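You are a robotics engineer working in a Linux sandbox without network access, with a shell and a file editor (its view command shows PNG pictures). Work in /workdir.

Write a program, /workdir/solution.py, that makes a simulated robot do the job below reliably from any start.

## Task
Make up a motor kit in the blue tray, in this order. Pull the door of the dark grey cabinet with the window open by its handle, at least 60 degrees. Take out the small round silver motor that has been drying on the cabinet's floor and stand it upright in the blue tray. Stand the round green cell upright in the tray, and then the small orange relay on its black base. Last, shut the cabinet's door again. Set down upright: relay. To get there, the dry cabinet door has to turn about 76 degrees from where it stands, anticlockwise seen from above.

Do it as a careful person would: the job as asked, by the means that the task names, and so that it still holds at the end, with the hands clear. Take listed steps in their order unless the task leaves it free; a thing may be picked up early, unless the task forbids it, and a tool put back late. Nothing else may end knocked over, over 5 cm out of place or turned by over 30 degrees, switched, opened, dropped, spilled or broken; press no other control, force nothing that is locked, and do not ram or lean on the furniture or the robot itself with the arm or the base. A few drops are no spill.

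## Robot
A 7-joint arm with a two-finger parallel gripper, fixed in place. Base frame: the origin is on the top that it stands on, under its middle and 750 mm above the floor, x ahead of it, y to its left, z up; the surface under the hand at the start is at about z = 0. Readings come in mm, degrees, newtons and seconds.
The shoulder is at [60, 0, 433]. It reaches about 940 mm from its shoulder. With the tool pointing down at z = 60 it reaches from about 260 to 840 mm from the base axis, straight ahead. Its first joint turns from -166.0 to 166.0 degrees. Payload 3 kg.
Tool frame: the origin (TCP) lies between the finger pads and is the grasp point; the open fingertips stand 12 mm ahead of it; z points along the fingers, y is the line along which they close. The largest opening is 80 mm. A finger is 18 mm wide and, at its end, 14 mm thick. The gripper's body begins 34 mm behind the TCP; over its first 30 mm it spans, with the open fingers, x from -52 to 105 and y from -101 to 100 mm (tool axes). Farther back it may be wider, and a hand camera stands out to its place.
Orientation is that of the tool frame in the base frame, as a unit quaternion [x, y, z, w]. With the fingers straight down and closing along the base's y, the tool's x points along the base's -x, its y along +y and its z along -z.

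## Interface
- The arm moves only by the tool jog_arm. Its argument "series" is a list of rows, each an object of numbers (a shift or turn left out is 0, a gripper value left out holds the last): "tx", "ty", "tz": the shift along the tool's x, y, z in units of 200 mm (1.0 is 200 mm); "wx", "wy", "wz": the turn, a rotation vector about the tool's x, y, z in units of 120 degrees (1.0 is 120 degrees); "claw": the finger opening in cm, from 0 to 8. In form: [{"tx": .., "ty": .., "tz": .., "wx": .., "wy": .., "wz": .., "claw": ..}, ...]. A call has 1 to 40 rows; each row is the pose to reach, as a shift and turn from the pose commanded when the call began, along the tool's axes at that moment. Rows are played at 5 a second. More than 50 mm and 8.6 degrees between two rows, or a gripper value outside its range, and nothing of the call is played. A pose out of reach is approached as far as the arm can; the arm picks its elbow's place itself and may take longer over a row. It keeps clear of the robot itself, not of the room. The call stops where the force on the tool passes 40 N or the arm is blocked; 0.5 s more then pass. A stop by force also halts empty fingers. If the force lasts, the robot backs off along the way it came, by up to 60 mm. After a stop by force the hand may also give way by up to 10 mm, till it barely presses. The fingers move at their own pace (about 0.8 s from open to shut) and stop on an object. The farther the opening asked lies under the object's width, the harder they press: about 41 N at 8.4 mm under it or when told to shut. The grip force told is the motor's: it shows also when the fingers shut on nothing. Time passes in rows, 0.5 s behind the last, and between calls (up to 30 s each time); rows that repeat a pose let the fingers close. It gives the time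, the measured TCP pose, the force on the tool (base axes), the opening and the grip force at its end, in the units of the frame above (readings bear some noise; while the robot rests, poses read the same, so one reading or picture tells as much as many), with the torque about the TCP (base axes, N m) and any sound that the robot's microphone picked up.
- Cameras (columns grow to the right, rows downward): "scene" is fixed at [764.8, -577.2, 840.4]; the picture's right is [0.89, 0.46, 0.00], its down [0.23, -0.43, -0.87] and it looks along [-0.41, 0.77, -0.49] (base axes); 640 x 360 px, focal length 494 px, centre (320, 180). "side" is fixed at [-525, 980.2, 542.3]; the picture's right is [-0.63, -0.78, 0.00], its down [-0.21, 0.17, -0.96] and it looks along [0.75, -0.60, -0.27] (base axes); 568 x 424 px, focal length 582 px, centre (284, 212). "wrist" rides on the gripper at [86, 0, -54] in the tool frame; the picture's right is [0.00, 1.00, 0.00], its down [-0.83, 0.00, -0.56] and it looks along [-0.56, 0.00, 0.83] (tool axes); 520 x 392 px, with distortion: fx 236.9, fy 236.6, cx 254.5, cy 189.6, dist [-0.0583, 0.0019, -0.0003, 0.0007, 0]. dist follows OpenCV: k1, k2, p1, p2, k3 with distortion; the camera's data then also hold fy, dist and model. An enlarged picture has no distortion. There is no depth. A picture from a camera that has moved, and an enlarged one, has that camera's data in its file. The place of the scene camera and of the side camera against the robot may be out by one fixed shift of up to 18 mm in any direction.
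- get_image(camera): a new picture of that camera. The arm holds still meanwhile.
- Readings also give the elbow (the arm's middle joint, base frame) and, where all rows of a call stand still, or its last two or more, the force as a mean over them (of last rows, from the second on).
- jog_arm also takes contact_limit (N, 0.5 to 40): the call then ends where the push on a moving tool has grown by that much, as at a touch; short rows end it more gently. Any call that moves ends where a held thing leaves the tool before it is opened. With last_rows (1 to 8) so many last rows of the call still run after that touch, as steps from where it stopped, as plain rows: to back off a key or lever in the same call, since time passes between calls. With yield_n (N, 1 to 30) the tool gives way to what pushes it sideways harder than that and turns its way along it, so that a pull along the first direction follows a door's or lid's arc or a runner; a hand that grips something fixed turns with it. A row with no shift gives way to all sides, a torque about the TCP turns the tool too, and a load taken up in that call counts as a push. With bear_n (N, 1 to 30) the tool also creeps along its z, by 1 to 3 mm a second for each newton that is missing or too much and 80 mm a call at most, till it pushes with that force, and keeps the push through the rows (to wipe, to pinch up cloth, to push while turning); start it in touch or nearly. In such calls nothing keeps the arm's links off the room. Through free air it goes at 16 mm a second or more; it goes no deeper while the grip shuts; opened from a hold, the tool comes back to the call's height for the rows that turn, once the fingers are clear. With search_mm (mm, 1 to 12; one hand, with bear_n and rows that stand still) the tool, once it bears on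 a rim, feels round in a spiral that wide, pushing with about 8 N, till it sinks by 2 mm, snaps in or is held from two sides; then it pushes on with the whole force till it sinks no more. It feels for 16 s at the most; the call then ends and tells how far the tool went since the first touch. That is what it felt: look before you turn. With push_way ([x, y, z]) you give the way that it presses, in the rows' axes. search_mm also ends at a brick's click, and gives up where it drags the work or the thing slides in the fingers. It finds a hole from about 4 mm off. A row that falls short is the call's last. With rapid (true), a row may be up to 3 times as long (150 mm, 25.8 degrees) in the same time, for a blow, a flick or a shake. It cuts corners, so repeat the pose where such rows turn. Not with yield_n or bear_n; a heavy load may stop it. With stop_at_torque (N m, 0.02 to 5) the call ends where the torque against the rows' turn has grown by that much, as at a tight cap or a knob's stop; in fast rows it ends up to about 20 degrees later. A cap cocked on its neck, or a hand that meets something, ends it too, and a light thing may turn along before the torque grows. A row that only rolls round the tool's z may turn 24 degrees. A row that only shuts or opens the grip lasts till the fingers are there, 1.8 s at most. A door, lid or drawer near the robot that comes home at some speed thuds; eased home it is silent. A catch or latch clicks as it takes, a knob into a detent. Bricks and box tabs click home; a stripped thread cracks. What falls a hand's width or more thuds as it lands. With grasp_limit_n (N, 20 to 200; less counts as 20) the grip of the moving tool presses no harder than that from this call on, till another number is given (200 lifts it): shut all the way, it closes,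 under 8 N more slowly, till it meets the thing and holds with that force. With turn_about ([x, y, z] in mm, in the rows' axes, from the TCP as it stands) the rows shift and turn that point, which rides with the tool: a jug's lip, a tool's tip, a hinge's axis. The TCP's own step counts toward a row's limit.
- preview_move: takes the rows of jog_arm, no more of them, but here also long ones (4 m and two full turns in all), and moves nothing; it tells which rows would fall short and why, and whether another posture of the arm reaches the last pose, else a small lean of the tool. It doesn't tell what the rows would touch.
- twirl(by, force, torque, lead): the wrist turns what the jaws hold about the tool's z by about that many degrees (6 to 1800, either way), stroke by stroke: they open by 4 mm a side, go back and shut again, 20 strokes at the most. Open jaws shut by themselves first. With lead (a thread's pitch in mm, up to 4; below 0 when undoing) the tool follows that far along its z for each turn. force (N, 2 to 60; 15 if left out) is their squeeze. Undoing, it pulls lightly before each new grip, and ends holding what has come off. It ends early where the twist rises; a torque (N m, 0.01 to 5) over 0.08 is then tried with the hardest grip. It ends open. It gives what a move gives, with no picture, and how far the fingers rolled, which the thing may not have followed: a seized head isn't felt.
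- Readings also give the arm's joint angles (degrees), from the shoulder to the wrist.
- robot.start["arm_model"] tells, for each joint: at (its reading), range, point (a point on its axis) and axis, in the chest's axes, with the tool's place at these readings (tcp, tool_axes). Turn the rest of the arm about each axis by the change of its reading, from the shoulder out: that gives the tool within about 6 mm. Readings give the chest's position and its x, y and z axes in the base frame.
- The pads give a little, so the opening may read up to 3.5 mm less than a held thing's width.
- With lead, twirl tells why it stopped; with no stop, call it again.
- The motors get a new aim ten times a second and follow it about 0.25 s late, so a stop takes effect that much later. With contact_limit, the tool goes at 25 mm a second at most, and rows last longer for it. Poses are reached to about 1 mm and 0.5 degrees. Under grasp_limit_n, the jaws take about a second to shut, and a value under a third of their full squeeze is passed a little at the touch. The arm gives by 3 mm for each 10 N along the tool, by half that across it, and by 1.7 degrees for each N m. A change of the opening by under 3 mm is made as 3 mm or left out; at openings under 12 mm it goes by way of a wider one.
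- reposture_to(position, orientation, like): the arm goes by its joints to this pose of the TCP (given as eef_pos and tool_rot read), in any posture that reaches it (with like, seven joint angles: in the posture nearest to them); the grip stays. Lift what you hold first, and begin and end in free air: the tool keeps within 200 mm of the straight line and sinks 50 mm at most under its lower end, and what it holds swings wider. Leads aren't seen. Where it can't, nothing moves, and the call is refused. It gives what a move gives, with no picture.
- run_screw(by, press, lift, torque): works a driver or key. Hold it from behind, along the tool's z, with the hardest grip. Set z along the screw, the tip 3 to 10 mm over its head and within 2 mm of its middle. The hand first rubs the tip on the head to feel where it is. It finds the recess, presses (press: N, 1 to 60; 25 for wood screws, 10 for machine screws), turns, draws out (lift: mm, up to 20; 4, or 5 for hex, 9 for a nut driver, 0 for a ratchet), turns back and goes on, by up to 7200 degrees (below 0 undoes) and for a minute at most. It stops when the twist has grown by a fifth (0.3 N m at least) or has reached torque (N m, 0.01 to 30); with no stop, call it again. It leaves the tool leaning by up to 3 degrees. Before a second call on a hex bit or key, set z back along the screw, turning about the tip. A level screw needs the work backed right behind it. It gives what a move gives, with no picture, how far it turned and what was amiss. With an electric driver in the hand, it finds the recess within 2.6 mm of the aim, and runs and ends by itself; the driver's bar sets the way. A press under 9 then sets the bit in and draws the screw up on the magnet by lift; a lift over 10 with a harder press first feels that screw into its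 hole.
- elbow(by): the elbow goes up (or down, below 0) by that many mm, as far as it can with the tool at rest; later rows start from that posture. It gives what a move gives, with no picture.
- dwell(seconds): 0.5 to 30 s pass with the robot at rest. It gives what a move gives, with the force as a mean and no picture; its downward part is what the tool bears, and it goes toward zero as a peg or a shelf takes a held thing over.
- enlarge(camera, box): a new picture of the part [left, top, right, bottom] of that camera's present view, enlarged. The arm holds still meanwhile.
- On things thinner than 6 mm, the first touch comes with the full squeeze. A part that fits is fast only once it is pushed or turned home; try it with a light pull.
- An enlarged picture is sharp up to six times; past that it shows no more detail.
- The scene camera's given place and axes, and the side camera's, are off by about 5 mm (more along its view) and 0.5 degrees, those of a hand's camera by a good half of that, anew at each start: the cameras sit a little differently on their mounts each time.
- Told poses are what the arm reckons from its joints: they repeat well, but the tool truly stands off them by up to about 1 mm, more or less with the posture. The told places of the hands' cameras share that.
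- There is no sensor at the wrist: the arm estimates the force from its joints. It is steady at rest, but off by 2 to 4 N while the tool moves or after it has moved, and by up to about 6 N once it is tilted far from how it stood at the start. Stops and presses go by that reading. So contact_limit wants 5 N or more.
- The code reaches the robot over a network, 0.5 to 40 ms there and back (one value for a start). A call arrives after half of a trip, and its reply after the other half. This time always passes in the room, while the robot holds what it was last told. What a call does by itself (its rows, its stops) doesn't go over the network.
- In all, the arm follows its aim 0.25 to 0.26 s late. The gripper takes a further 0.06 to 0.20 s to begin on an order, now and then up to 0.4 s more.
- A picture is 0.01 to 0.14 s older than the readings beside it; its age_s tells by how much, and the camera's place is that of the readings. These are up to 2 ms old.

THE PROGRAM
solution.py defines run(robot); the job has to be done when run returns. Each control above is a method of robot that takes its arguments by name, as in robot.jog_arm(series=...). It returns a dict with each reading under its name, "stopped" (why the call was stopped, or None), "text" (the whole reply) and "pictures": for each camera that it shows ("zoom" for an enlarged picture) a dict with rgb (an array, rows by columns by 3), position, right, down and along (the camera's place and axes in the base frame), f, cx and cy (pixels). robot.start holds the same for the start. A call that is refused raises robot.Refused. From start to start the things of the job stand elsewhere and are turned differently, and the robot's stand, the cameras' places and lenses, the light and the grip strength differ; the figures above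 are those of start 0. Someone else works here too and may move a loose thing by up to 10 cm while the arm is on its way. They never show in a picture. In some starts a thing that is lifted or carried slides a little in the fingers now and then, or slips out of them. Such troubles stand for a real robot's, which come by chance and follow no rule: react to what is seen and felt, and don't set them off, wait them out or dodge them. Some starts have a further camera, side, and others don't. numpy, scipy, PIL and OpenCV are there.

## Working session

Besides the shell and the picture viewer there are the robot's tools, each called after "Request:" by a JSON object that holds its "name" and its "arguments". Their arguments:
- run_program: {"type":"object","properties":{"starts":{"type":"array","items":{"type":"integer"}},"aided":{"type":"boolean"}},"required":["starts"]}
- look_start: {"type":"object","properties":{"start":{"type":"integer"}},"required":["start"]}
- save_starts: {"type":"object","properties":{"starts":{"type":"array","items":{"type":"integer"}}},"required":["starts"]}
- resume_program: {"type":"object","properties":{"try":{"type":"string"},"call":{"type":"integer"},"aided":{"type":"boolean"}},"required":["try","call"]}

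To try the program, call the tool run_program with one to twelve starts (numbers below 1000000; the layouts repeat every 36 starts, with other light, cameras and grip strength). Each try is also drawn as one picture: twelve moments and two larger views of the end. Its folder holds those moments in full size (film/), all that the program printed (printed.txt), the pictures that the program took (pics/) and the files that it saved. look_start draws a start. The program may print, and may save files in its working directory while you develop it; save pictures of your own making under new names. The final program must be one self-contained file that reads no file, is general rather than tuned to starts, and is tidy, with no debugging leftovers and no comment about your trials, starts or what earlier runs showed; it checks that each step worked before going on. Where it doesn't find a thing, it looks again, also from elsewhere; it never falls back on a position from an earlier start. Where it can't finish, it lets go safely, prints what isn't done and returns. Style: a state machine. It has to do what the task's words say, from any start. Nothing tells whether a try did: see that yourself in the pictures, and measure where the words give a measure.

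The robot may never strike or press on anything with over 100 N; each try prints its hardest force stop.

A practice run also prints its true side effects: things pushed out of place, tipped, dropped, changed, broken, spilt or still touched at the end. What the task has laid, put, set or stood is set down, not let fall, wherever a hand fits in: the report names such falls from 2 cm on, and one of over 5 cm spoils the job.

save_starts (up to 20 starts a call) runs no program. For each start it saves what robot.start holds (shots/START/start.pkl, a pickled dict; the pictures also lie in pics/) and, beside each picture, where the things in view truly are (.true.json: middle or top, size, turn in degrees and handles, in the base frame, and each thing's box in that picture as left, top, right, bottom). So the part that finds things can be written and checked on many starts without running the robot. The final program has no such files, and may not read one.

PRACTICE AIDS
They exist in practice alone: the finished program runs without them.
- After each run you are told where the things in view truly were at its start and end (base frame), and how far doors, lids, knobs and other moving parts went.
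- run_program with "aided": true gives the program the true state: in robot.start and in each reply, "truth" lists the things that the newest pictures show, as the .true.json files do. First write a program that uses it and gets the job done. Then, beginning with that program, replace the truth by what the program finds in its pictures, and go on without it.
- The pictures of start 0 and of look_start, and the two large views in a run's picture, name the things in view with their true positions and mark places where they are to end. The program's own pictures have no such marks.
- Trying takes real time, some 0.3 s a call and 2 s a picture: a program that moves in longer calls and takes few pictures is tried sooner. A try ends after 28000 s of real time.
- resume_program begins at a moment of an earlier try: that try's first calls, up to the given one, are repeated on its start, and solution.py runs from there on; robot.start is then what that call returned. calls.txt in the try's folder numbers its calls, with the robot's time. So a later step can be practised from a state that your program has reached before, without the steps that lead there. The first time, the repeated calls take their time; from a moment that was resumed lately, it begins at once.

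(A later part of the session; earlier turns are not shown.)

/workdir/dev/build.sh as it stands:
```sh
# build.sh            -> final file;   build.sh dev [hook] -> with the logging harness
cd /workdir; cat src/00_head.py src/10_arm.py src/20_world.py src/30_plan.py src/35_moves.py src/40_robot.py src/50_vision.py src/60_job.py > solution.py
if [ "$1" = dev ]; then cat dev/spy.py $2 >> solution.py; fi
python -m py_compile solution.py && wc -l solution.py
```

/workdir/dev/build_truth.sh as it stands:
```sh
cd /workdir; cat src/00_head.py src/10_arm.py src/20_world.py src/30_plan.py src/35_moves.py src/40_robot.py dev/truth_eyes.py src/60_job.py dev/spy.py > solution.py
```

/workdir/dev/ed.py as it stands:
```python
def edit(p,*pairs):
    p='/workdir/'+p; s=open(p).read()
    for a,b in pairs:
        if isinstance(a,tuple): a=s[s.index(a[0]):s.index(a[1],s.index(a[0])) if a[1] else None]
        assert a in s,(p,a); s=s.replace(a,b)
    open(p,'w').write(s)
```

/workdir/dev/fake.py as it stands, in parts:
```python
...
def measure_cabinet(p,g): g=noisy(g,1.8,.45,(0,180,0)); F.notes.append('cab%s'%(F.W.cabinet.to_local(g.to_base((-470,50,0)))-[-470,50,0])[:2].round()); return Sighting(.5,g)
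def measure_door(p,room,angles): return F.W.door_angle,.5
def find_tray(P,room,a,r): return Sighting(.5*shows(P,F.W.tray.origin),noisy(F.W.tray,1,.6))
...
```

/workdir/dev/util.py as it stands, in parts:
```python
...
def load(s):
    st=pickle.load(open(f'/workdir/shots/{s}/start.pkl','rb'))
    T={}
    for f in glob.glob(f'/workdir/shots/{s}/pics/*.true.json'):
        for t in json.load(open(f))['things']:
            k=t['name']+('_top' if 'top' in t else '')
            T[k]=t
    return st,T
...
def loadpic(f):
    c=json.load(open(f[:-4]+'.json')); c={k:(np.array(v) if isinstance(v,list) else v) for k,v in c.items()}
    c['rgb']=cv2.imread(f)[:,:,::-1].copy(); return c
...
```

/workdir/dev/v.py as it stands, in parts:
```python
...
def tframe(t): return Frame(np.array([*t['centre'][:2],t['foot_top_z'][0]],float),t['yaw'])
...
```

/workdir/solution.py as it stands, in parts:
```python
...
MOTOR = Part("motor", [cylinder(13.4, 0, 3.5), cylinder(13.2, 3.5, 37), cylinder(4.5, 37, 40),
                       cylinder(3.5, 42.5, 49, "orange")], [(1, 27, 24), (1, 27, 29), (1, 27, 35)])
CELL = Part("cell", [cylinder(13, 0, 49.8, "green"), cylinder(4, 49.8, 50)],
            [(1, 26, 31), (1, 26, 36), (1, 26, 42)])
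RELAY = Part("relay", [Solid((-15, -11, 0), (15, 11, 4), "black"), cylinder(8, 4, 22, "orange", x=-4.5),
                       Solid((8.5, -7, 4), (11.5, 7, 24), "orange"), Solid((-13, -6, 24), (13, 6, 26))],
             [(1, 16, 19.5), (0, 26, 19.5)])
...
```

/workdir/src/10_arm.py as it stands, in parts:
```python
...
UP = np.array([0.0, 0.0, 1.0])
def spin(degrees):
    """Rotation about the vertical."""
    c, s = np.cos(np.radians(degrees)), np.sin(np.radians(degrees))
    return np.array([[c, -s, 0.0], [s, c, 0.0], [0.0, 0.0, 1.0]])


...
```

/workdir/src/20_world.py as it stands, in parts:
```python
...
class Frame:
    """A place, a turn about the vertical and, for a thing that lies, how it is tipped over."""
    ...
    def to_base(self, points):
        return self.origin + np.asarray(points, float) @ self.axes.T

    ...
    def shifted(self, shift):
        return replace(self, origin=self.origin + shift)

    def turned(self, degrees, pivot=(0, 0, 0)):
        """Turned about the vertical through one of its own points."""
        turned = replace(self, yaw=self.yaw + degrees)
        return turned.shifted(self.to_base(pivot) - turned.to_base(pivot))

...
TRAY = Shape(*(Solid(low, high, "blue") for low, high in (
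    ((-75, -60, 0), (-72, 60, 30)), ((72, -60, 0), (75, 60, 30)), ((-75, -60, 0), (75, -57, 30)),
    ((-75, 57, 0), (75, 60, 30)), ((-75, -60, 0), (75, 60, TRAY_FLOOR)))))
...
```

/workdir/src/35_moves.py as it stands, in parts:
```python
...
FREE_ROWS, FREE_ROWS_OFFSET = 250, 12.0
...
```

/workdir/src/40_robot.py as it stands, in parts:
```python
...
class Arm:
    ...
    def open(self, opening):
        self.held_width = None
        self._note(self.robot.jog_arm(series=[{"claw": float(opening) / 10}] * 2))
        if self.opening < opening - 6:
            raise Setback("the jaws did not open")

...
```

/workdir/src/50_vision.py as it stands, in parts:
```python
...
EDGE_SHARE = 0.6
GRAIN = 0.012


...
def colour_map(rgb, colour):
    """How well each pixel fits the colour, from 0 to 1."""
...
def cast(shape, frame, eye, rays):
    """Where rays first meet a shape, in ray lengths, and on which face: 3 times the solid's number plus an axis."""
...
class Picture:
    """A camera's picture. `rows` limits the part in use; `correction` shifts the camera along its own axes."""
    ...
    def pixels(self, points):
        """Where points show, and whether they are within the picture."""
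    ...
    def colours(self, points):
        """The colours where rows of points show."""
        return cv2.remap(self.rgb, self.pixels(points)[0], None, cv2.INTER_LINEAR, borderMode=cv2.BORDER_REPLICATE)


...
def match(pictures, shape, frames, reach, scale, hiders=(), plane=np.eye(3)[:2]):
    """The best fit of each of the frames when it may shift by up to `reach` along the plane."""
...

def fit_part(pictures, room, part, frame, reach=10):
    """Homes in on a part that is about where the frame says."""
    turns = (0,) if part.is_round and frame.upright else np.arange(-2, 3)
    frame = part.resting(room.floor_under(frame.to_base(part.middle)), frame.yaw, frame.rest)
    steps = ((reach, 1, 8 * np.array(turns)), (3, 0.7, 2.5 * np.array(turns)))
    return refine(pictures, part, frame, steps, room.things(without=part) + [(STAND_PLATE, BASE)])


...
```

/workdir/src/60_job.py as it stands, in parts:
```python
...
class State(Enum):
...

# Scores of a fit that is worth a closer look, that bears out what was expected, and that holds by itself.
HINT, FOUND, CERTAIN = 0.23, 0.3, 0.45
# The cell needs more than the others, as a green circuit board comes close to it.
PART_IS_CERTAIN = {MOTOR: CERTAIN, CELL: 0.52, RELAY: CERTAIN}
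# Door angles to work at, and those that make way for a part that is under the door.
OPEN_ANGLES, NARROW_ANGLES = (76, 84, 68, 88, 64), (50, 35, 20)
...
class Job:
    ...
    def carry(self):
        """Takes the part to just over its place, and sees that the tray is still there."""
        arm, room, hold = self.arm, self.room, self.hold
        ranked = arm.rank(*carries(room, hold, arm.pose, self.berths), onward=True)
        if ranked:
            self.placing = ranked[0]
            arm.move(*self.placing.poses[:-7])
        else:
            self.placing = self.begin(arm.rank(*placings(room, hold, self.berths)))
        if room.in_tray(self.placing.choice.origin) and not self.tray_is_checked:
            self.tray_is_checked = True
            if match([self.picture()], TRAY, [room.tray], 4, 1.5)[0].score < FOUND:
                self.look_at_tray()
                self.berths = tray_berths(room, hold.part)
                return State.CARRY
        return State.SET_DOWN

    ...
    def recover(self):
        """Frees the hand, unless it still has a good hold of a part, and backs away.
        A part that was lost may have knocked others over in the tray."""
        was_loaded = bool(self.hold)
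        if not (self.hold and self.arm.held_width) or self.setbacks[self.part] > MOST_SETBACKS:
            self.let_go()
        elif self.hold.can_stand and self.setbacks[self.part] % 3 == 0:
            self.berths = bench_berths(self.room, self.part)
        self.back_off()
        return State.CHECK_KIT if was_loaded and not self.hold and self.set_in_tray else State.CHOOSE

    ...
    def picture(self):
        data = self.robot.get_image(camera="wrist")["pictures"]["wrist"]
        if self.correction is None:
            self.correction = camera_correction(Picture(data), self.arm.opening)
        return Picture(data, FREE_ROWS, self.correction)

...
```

View /workdir/dev/a.png

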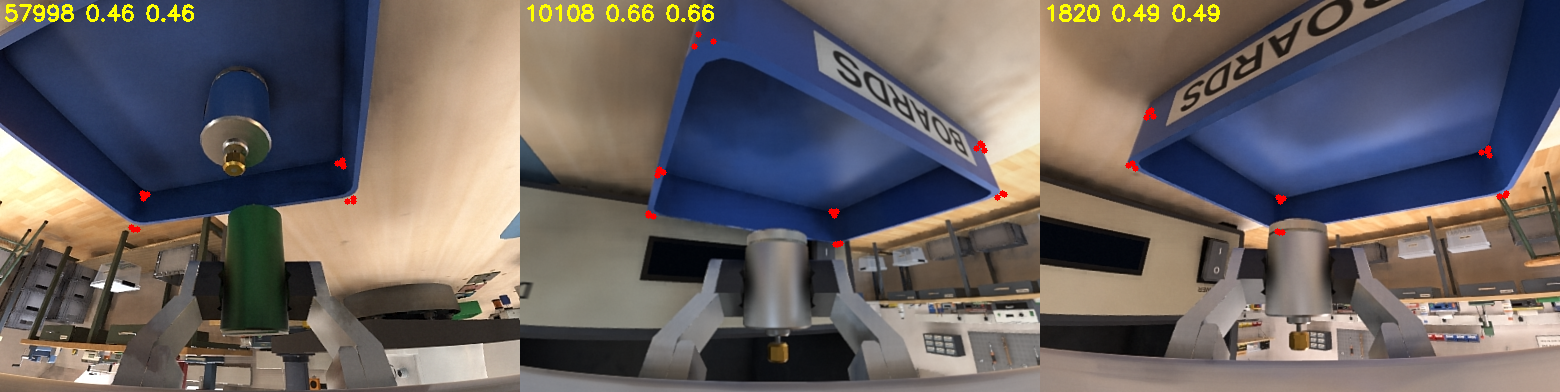

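```bash
cd /workdir && cp -r src old/src_v10 && python - <<'EOF'
exec(open('dev/ed.py').read())
edit('src/50_vision.py',('''def fit_part(pictures, room, part, frame, reach=10):''','''def tray_is_there(picture, tray):
    """Whether the tray fits the picture at that place or, if little of it is in view, the blue ends at its rim."""
    ring = np.array([spin(angle)[:, 0] for angle in range(0, 360, 4)])
    ring /= np.abs(ring).max(axis=1, keepdims=True)
    sides = np.array([tray.to_base(ring * (TRAY.high + gap) + TRAY.high * UP) for gap in (-5, 8)])
    is_outline = cast(TRAY, tray, picture.eye, np.float32(sides[1:] - picture.eye))[1][0] < 0
    inside, outside = colour_map(picture.colours(sides), "blue")[:, is_outline & picture.pixels(sides)[1].all(axis=0)]
    return (inside - outside).sum() > 0.6 * max(len(inside), 8) or match([picture], TRAY, [tray], 4, 1.5)[0].score > FOUND


def fit_part(pictures, room, part, frame, reach=10):'''))
EOF
cat > dev/hov6.py <<'EOF'
import sys; sys.path.insert(0,'/workdir/dev')
from v import *
from util import loadpic, load
import pickle
out=sum((pickle.load(open('/workdir/dev/hov2_%d.pkl'%i,'rb')) for i in (0,1)),[])
rng=np.random.default_rng(0); pos=[]; neg=[]
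for r in out:
    pic=Picture(loadpic(r['pic']),FREE_ROWS,r['c']); fr=Frame(*r['fr'])
    pos.append(tray_is_there(pic,fr))
    if not pos[-1]: print('alarm',r['run'],r['pic'][-13:-10],r['free'])
    neg.append([[tray_is_there(pic,fr.shifted(spin(rng.uniform(0,360))@[d,0,0]).turned(rng.uniform(-10,10))) for k in range(2)] for d in (12,20,35,60,100)])
    if r['run']=='031_start103311': print('103311',r['pic'][-13:-10],tray_is_there(pic,tframe(load(103311%36)[1]['blue board tray'])))
print(np.mean(pos),np.mean(neg,axis=(0,2)).round(2).tolist())
EOF
python dev/hov6.py
```

```text
103311 072 False
103311 106 False
103311 128 False
alarm 031_start98873 067 0.1263403594493866
0.9954128440366973 [0.55, 0.18, 0.04, 0.01, 0.0]
```

```bash
cd /workdir && cat > dev/hov7.py <<'EOF'
import sys; sys.path.insert(0,'/workdir/dev')
from v import *
from util import loadpic, load
import pickle
out=sum((pickle.load(open('/workdir/dev/hov2_%d.pkl'%i,'rb')) for i in (0,1)),[])
for r in sorted(out,key=lambda r:r['free'])[:14]:
    picture=Picture(loadpic(r['pic']),FREE_ROWS,r['c']); tray=Frame(*r['fr']); o=[]
    for gaps in ((-5,8),(-4,8),(-3,8)):
        ring = np.array([spin(angle)[:, 0] for angle in range(0, 360, 4)])
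        ring /= np.abs(ring).max(axis=1, keepdims=True)
        sides = np.array([tray.to_base(ring * (TRAY.high + gap) + TRAY.high * UP) for gap in gaps])
        is_outline = cast(TRAY, tray, picture.eye, np.float32(sides[1:] - picture.eye))[1][0] < 0
        inside, outside = colour_map(picture.colours(sides), "blue")[:, is_outline & picture.pixels(sides)[1].all(axis=0)]
        o.append('%d %.2f %.2f'%(len(inside),inside.mean(),outside.mean()))
    print(r['run'],'%.2f'%r['free'],o)
EOF
python dev/hov7.py
```

```text
031_start98873 0.13 ['23 0.58 0.00', '23 0.64 0.00', '23 0.66 0.00']
022_start18009 0.16 ['25 0.95 0.00', '25 0.99 0.00', '25 0.89 0.00']
025_start9729 0.18 ['25 1.00 0.00', '25 1.00 0.00', '25 1.00 0.00']
031_start94435 0.21 ['22 1.00 0.00', '22 1.00 0.00', '23 1.00 0.00']
030_start56695 0.23 ['27 0.93 0.00', '27 0.94 0.00', '27 0.96 0.00']
021_start91 0.24 ['27 1.00 0.00', '27 1.00 0.00', '27 0.97 0.00']
025_start9394 0.25 ['26 0.81 0.00', '27 0.87 0.00', '27 0.95 0.00']
025_start9394 0.27 ['21 0.96 0.00', '21 0.96 0.00', '21 0.94 0.00']
021_start83 0.29 ['35 0.94 0.00', '35 1.00 0.00', '35 1.00 0.00']
025_start9394 0.29 ['37 1.00 0.00', '37 1.00 0.00', '37 1.00 0.00']
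025_start10108 0.30 ['31 1.00 0.00', '31 1.00 0.00', '31 0.98 0.00']
021_start100 0.30 ['30 1.00 0.00', '30 1.00 0.00', '30 0.87 0.00']
021_start75 0.30 ['56 0.88 0.00', '56 0.87 0.00', '56 0.72 0.00']
024_start3013 0.31 ['34 1.00 0.00', '34 1.00 0.00', '34 0.81 0.00']
```

```bash
cd /workdir && python - <<'EOF'
exec(open('dev/ed.py').read())
edit('src/50_vision.py',('''for gap in (-5, 8)])''','''for gap in (-4, 8)])'''),
('''    return (inside - outside).sum() > 0.6 * max(len(inside), 8) or match([picture], TRAY, [tray], 4, 1.5)[0].score > FOUND
''','''    contrast = (inside - outside).sum() / max(len(inside), 12)
    return contrast > 0.5 or match([picture], TRAY, [tray], 4, 1.5)[0].score > FOUND
'''))
edit('src/60_job.py',('''            if match([self.picture()], TRAY, [room.tray], 4, 1.5)[0].score < FOUND:
''','''            if not tray_is_there(self.picture(), room.tray):
'''),('''        A part that was lost may have knocked others over in the tray."""''','''        A part that was lost may have shifted the tray, or knocked others over in it."""'''),
('''State.CHECK_KIT if was_loaded and not self.hold and self.set_in_tray else State.CHOOSE''','''State.CHECK_KIT if was_loaded and not self.hold else State.CHOOSE'''))
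EOF
python dev/hov6.py; grep -n "FOUND" src/*.py | head -3; cat dev/many.sh; cat src/40_robot.py
```

```text
103311 072 False
103311 106 True
103311 128 False
1.0 [0.59, 0.19, 0.06, 0.01, 0.0]
src/50_vision.py:241:    return contrast > 0.5 or match([picture], TRAY, [tray], 4, 1.5)[0].score > FOUND
src/60_job.py:25:HINT, FOUND, CERTAIN = 0.23, 0.3, 0.45
src/60_job.py:127:            if rough.frame and match([overview], CABINET, [rough.frame], 30, 6)[0].score > FOUND:
# many.sh mode start... : toy runs on two cores
export OMP_NUM_THREADS=1; cd /workdir; m=$1; shift
printf '%s\n' "$@" | xargs -P2 -n1 python dev/fake.py $m 2>&1 | sort -n
# --------------------------------------------------------------------------
# Driving the robot
# --------------------------------------------------------------------------

class Setback(Exception):
    """A step did not work out."""


class NoRoom(Setback):
    """The arm has no way to where it should go, and has stayed where it was."""


class Arm:
    """The robot's controls, in poses of the base frame."""

    def __init__(self, robot):
        self.robot = robot
        self.kinematics = Kinematics(robot.start)
        self.planner = Planner(self.kinematics)
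        self.held_width = None
        self._note(robot.start)

    def _note(self, reply):
        self.place = np.array(reply["eef_pos"], float)
        self.axes = Rotation.from_quat(reply["tool_rot"]).as_matrix()
        self.joints = np.array(reply["joint angles"], float)
        self.force = np.array(reply["contact_force"], float)
        self.opening = reply["opening"]
        text = reply.get("text", "")
        self.stopped = reply.get("stopped") or ("its way is out of reach" if "out of reach" in text else None)
        self.clicked = "click" in text
        if self.held_width and self.opening < self.held_width - 7:
            self.held_width = None
            raise Setback("what the jaws held has slipped")

    @property
    def pose(self):
        return self.place, self.axes

    def follow(self, poses, origin=None, **options):
        """Plays poses as rows, counted from `origin` or else the measured pose. False if stopped."""
        place, axes = origin or self.pose
        rows = []
        for goal_place, goal_axes in poses:
            shift = axes.T @ (goal_place - place) / 200
            turn = Rotation.from_matrix(axes.T @ goal_axes).as_rotvec(degrees=True) / 120
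            rows.append(dict(zip(("tx", "ty", "tz", "wx", "wy", "wz"), map(float, (*shift, *turn)))))
        self._note(self.robot.jog_arm(series=rows, **options))
        return not self.stopped

    def trace(self, poses, step=12.0, **options):
        """Straight from pose to pose, at most `step` mm to a row. False if stopped."""
        rows = [self.pose]
        for place, axes in poses:
            turn = turn_between(rows[-1], (place, axes))
            rows += between(rows[-1], (place, axes), 1 + int(max(np.linalg.norm(place - rows[-1][0]) / step, turn / 5)))
        rows = rows[1:] + rows[-1:]
        return all(self.follow(rows[k:k + 40], **options) for k in range(0, len(rows), 40))

    def move(self, *poses, **options):
        """Like trace, for moves that should touch nothing."""
        if not self.trace(poses, **options):
            raise Setback(f"the hand was stopped ({self.stopped})")

    def feel_down(self, place):
        """Slowly down to the place, or till something bears the hand's load. True at a touch."""
        touches = []
        while len(touches) < 5 and not self.trace([(place, self.axes)], step=1.5, contact_limit=6):
            if touches and abs(touches[-1] - self.place[2]) < 2:
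                break
            touches.append(self.place[2])
            self.trace([(self.place + 3 * UP, self.axes)], step=2)
        return bool(self.stopped)

    def open(self, opening):
        self.held_width = None
        self._note(self.robot.jog_arm(series=[{"claw": float(opening) / 10}] * 2))
        if self.opening < opening - 6:
            raise Setback("the jaws did not open")

    def grip(self, width):
        """Shuts the jaws on a thing of that width, and watches from then on that it stays."""
        self._note(self.robot.jog_arm(series=[{"claw": 0.0}] * 2))
        if self.stopped:
            raise Setback(f"the jaws were stopped ({self.stopped})")
        if not -5 < self.opening - width < 9:
            raise Setback(f"the jaws shut to {self.opening:.0f} mm, not to {width:.0f} mm")
        self.held_width = width

    def rank(self, options, settings, onward=False):
        return self.planner.rank(options, settings, self.joints, onward)

    def begin(self, ranked, *settings):
        """Travels to the beginning of the first of the ranked Options that has a free way, and returns it.
        Later Settings are only used if the earlier ones leave no way."""
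        for setting, option in product(settings, distinct(ranked, 4)):
            way = self.planner.way(self.joints, option.posture, setting)
            if way:
                for corner in way:
                    self._travel(corner)
                return option
        raise NoRoom("there is no free way for the arm" if ranked else "the arm has no room there")

    def _travel(self, goal):
        """To a posture, in hops short enough to stay on the planned way, and gently with a load."""
        hop = 15 if self.held_width else 45
        count = 1 + int(np.linalg.norm((goal - self.joints) * Planner.WEIGHTS) / hop)
        for q in np.linspace(self.joints, goal, count + 1)[1:]:
            (place,), (axes,), _ = self.kinematics.forward(q)
            try:
                self._note(self.robot.reposture_to(position=place.tolist(), like=q.tolist(),
                                                   orientation=Rotation.from_matrix(axes).as_quat().tolist()))
            except self.robot.Refused:
                places, turns, _ = self.kinematics.forward(np.linspace(self.joints, q, 5)[1:])
                self.move(*zip(places, turns))
            if self.stopped or np.abs(self.joints - q).max() > 25:
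                raise Setback(f"the arm did not get along its way ({self.stopped or 'it took another posture'})")
```

```bash
cd /workdir && python - <<'EOF'
exec(open('dev/ed.py').read())
blk='''# Scores of a fit that is worth a closer look, that bears out what was expected, and that holds by itself.
HINT, FOUND, CERTAIN = 0.23, 0.3, 0.45
# The cell needs more than the others, as a green circuit board comes close to it.
PART_IS_CERTAIN = {MOTOR: CERTAIN, CELL: 0.52, RELAY: CERTAIN}
'''
edit('src/60_job.py',(blk,''))
edit('src/50_vision.py',('GRAIN = 0.012\n','GRAIN = 0.012\n'+blk))
edit('dev/fake.py',('def measure_door(p,room,angles)','def tray_is_there(p,t): return np.linalg.norm(t.origin-F.W.tray.origin)<15\ndef measure_door(p,room,angles)'))
EOF
sh dev/build.sh; grep -c SPY solution.py; awk 'length>120' solution.py | wc -l; python -m pyflakes solution.py 2>/dev/null; time (NOISE=1 sh dev/many.sh lie 37 39 41 44 46 49 52 55 58 61 64 67 | cut -c1-260); NOISE=1 sh dev/many.sh plain 1 4 8 10 | cut -c1-200
```

```text
1942 solution.py
0
0
37 ok 50s 130 hops 0/0 | cab[-1.  4.] | door76 | SLIP motor [-88. 255.  16.] -157 tray | m(27,35,89)LAID 24 z46 | m(27,35,64) 30 z46 | c(26,31,19) 16 z48 | r(16,20,0) 14 z61 | door0  HIT {'fingers-tray': -4}
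39 ok 55s 127 hops 0/0 | cab[-1. -2.] | door76 | m(27,24,29) 29 z48 | c(26,31,19) 30 z49 | SLIP relay [-315.  227.   17.] 30 tray | r(16,19,70)STOOD 16 z48 | r(16,20,0) 30 z58 | door0  
41 ok 33s 107 hops 0/0 | cab[ 0. -0.] | door76 | m(27,24,29) 22 z49 | c(26,31,29) 31 z59 | r(16,20,0) 28 z50 | door0  
44 ok 57s 150 hops 0/0 | cab[1. 2.] | door76 | m(27,24,29) 22 z51 | c(26,31,29) 23 z48 | SLIP relay [-63. 342.   9.] -81 | r(26,11,99)LAID 36 z57 | r(26,18,74)STOOD 18 z46 | r(16,20,0) 13 z49 | door0  
46 ok 40s 116 hops 0/0 | cab[ 2. -3.] | door76 | m(27,24,29) 19 z51 | SLIP cell [-154.  272.   16.] 2 tray | c(26,42,70) 22 z46 | r(16,20,10) 12 z49 | door0  
49 FAIL 49s 108 hops 0/0 | cab[ 4. -7.] | door76 | SLIP motor [-36. 243.  13.] 17 | c(26,31,19) 15 z48 | r(16,20,0) 21 z54 | door0 {'roll: the motor is out of reach': 3, 'Not done: the motor does not stand in the tray.': 1} 
52 ok 60s 147 hops 10/175 | cab[ 0. -1.] | door68 | m(27,24,29) 19 z51 | JIG | c(26,31,19) 9 z-1 | SLIP relay [-302.  272.   14.] -23 | r(16,19,70)STOOD 14 z46 | r(16,20,0) 15 z50 | door0  
55 ok 52s 144 hops 0/0 | cab[-5. 12.] | door76 | m(27,24,40) 10 z50 | c(26,31,19) 17 z48 | SLIP relay [-208.  275.    9.] -69 | r(26,11,99)LAID 16 z46 | r(26,18,74)STOOD 19 z46 | r(16,20,0) 12 z53 | door0  
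58 ok 33s 135 hops 13/112 | cab[-4. -3.] | door76 | m(27,24,29) 15 z51 | SLIP cell [-402.  236.   13.] -131 | c(26,42,70) 19 z-1 | r(16,20,10) 35 z54 | door0  
61 ok 30s 128 hops 0/0 | cab[-1. -3.] | door76 | m(27,24,29) 16 z50 | SLIP cell [-351.  213.   13.] -135 | c(26,42,37) 39 z48 | r(16,20,0) 21 z54 | door0  
64 ok 65s 126 hops 0/0 | cab[-1.  3.] | door84 | m(27,24,29) 17 z48 | SLIP cell [-113.  333.   16.] -31 | c(26,9,89)LAID 34 z46 | c(26,42,70) 39 z48 | r(16,21,19) 18 z51 | door0  HIT {'load-tray': -13}
67 ok 125s 173 hops 18/538 | cab[ 0. -1.] | door76 | m(27,24,29) 21 z50 | JIG | c(26,31,10) 10 z-1 | SLIP relay [-106.  221.   17.] 40 tray | r(26,13,95)LAID 23 z56 | r(16,19,70)STOOD 15 z46 | r(16,20,0) 19 z51 | door0  
1 ok 26s 104 hops 0/0 | cab[-0. -5.] | door76 | m(27,24,29) 26 z50 | c(26,31,19) 21 z49 | r(16,20,0) 21 z61 | door0  
4 ok 32s 104 hops 0/0 | cab[3. 2.] | door76 | m(27,24,29) 23 z49 | c(26,31,19) 26 z49 | r(26,20,0) 25 z48 | door0  
8 ok 32s 106 hops 0/0 | cab[-4.  4.] | door76 | m(27,24,29) 22 z51 | c(26,31,19) 23 z48 | r(16,20,10) 35 z59 | door0  
10 ok 38s 104 hops 0/0 | cab[-1.  4.] | door76 | m(27,24,29) 21 z51 | c(26,31,19) 18 z48 | r(16,20,10) 11 z49 | door0  
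real	6m11.274s
user	10m46.705s
sys	0m3.531s
```

```bash
cd /workdir && cp solution.py old/solution_036.py
```

```text
(no output)
```

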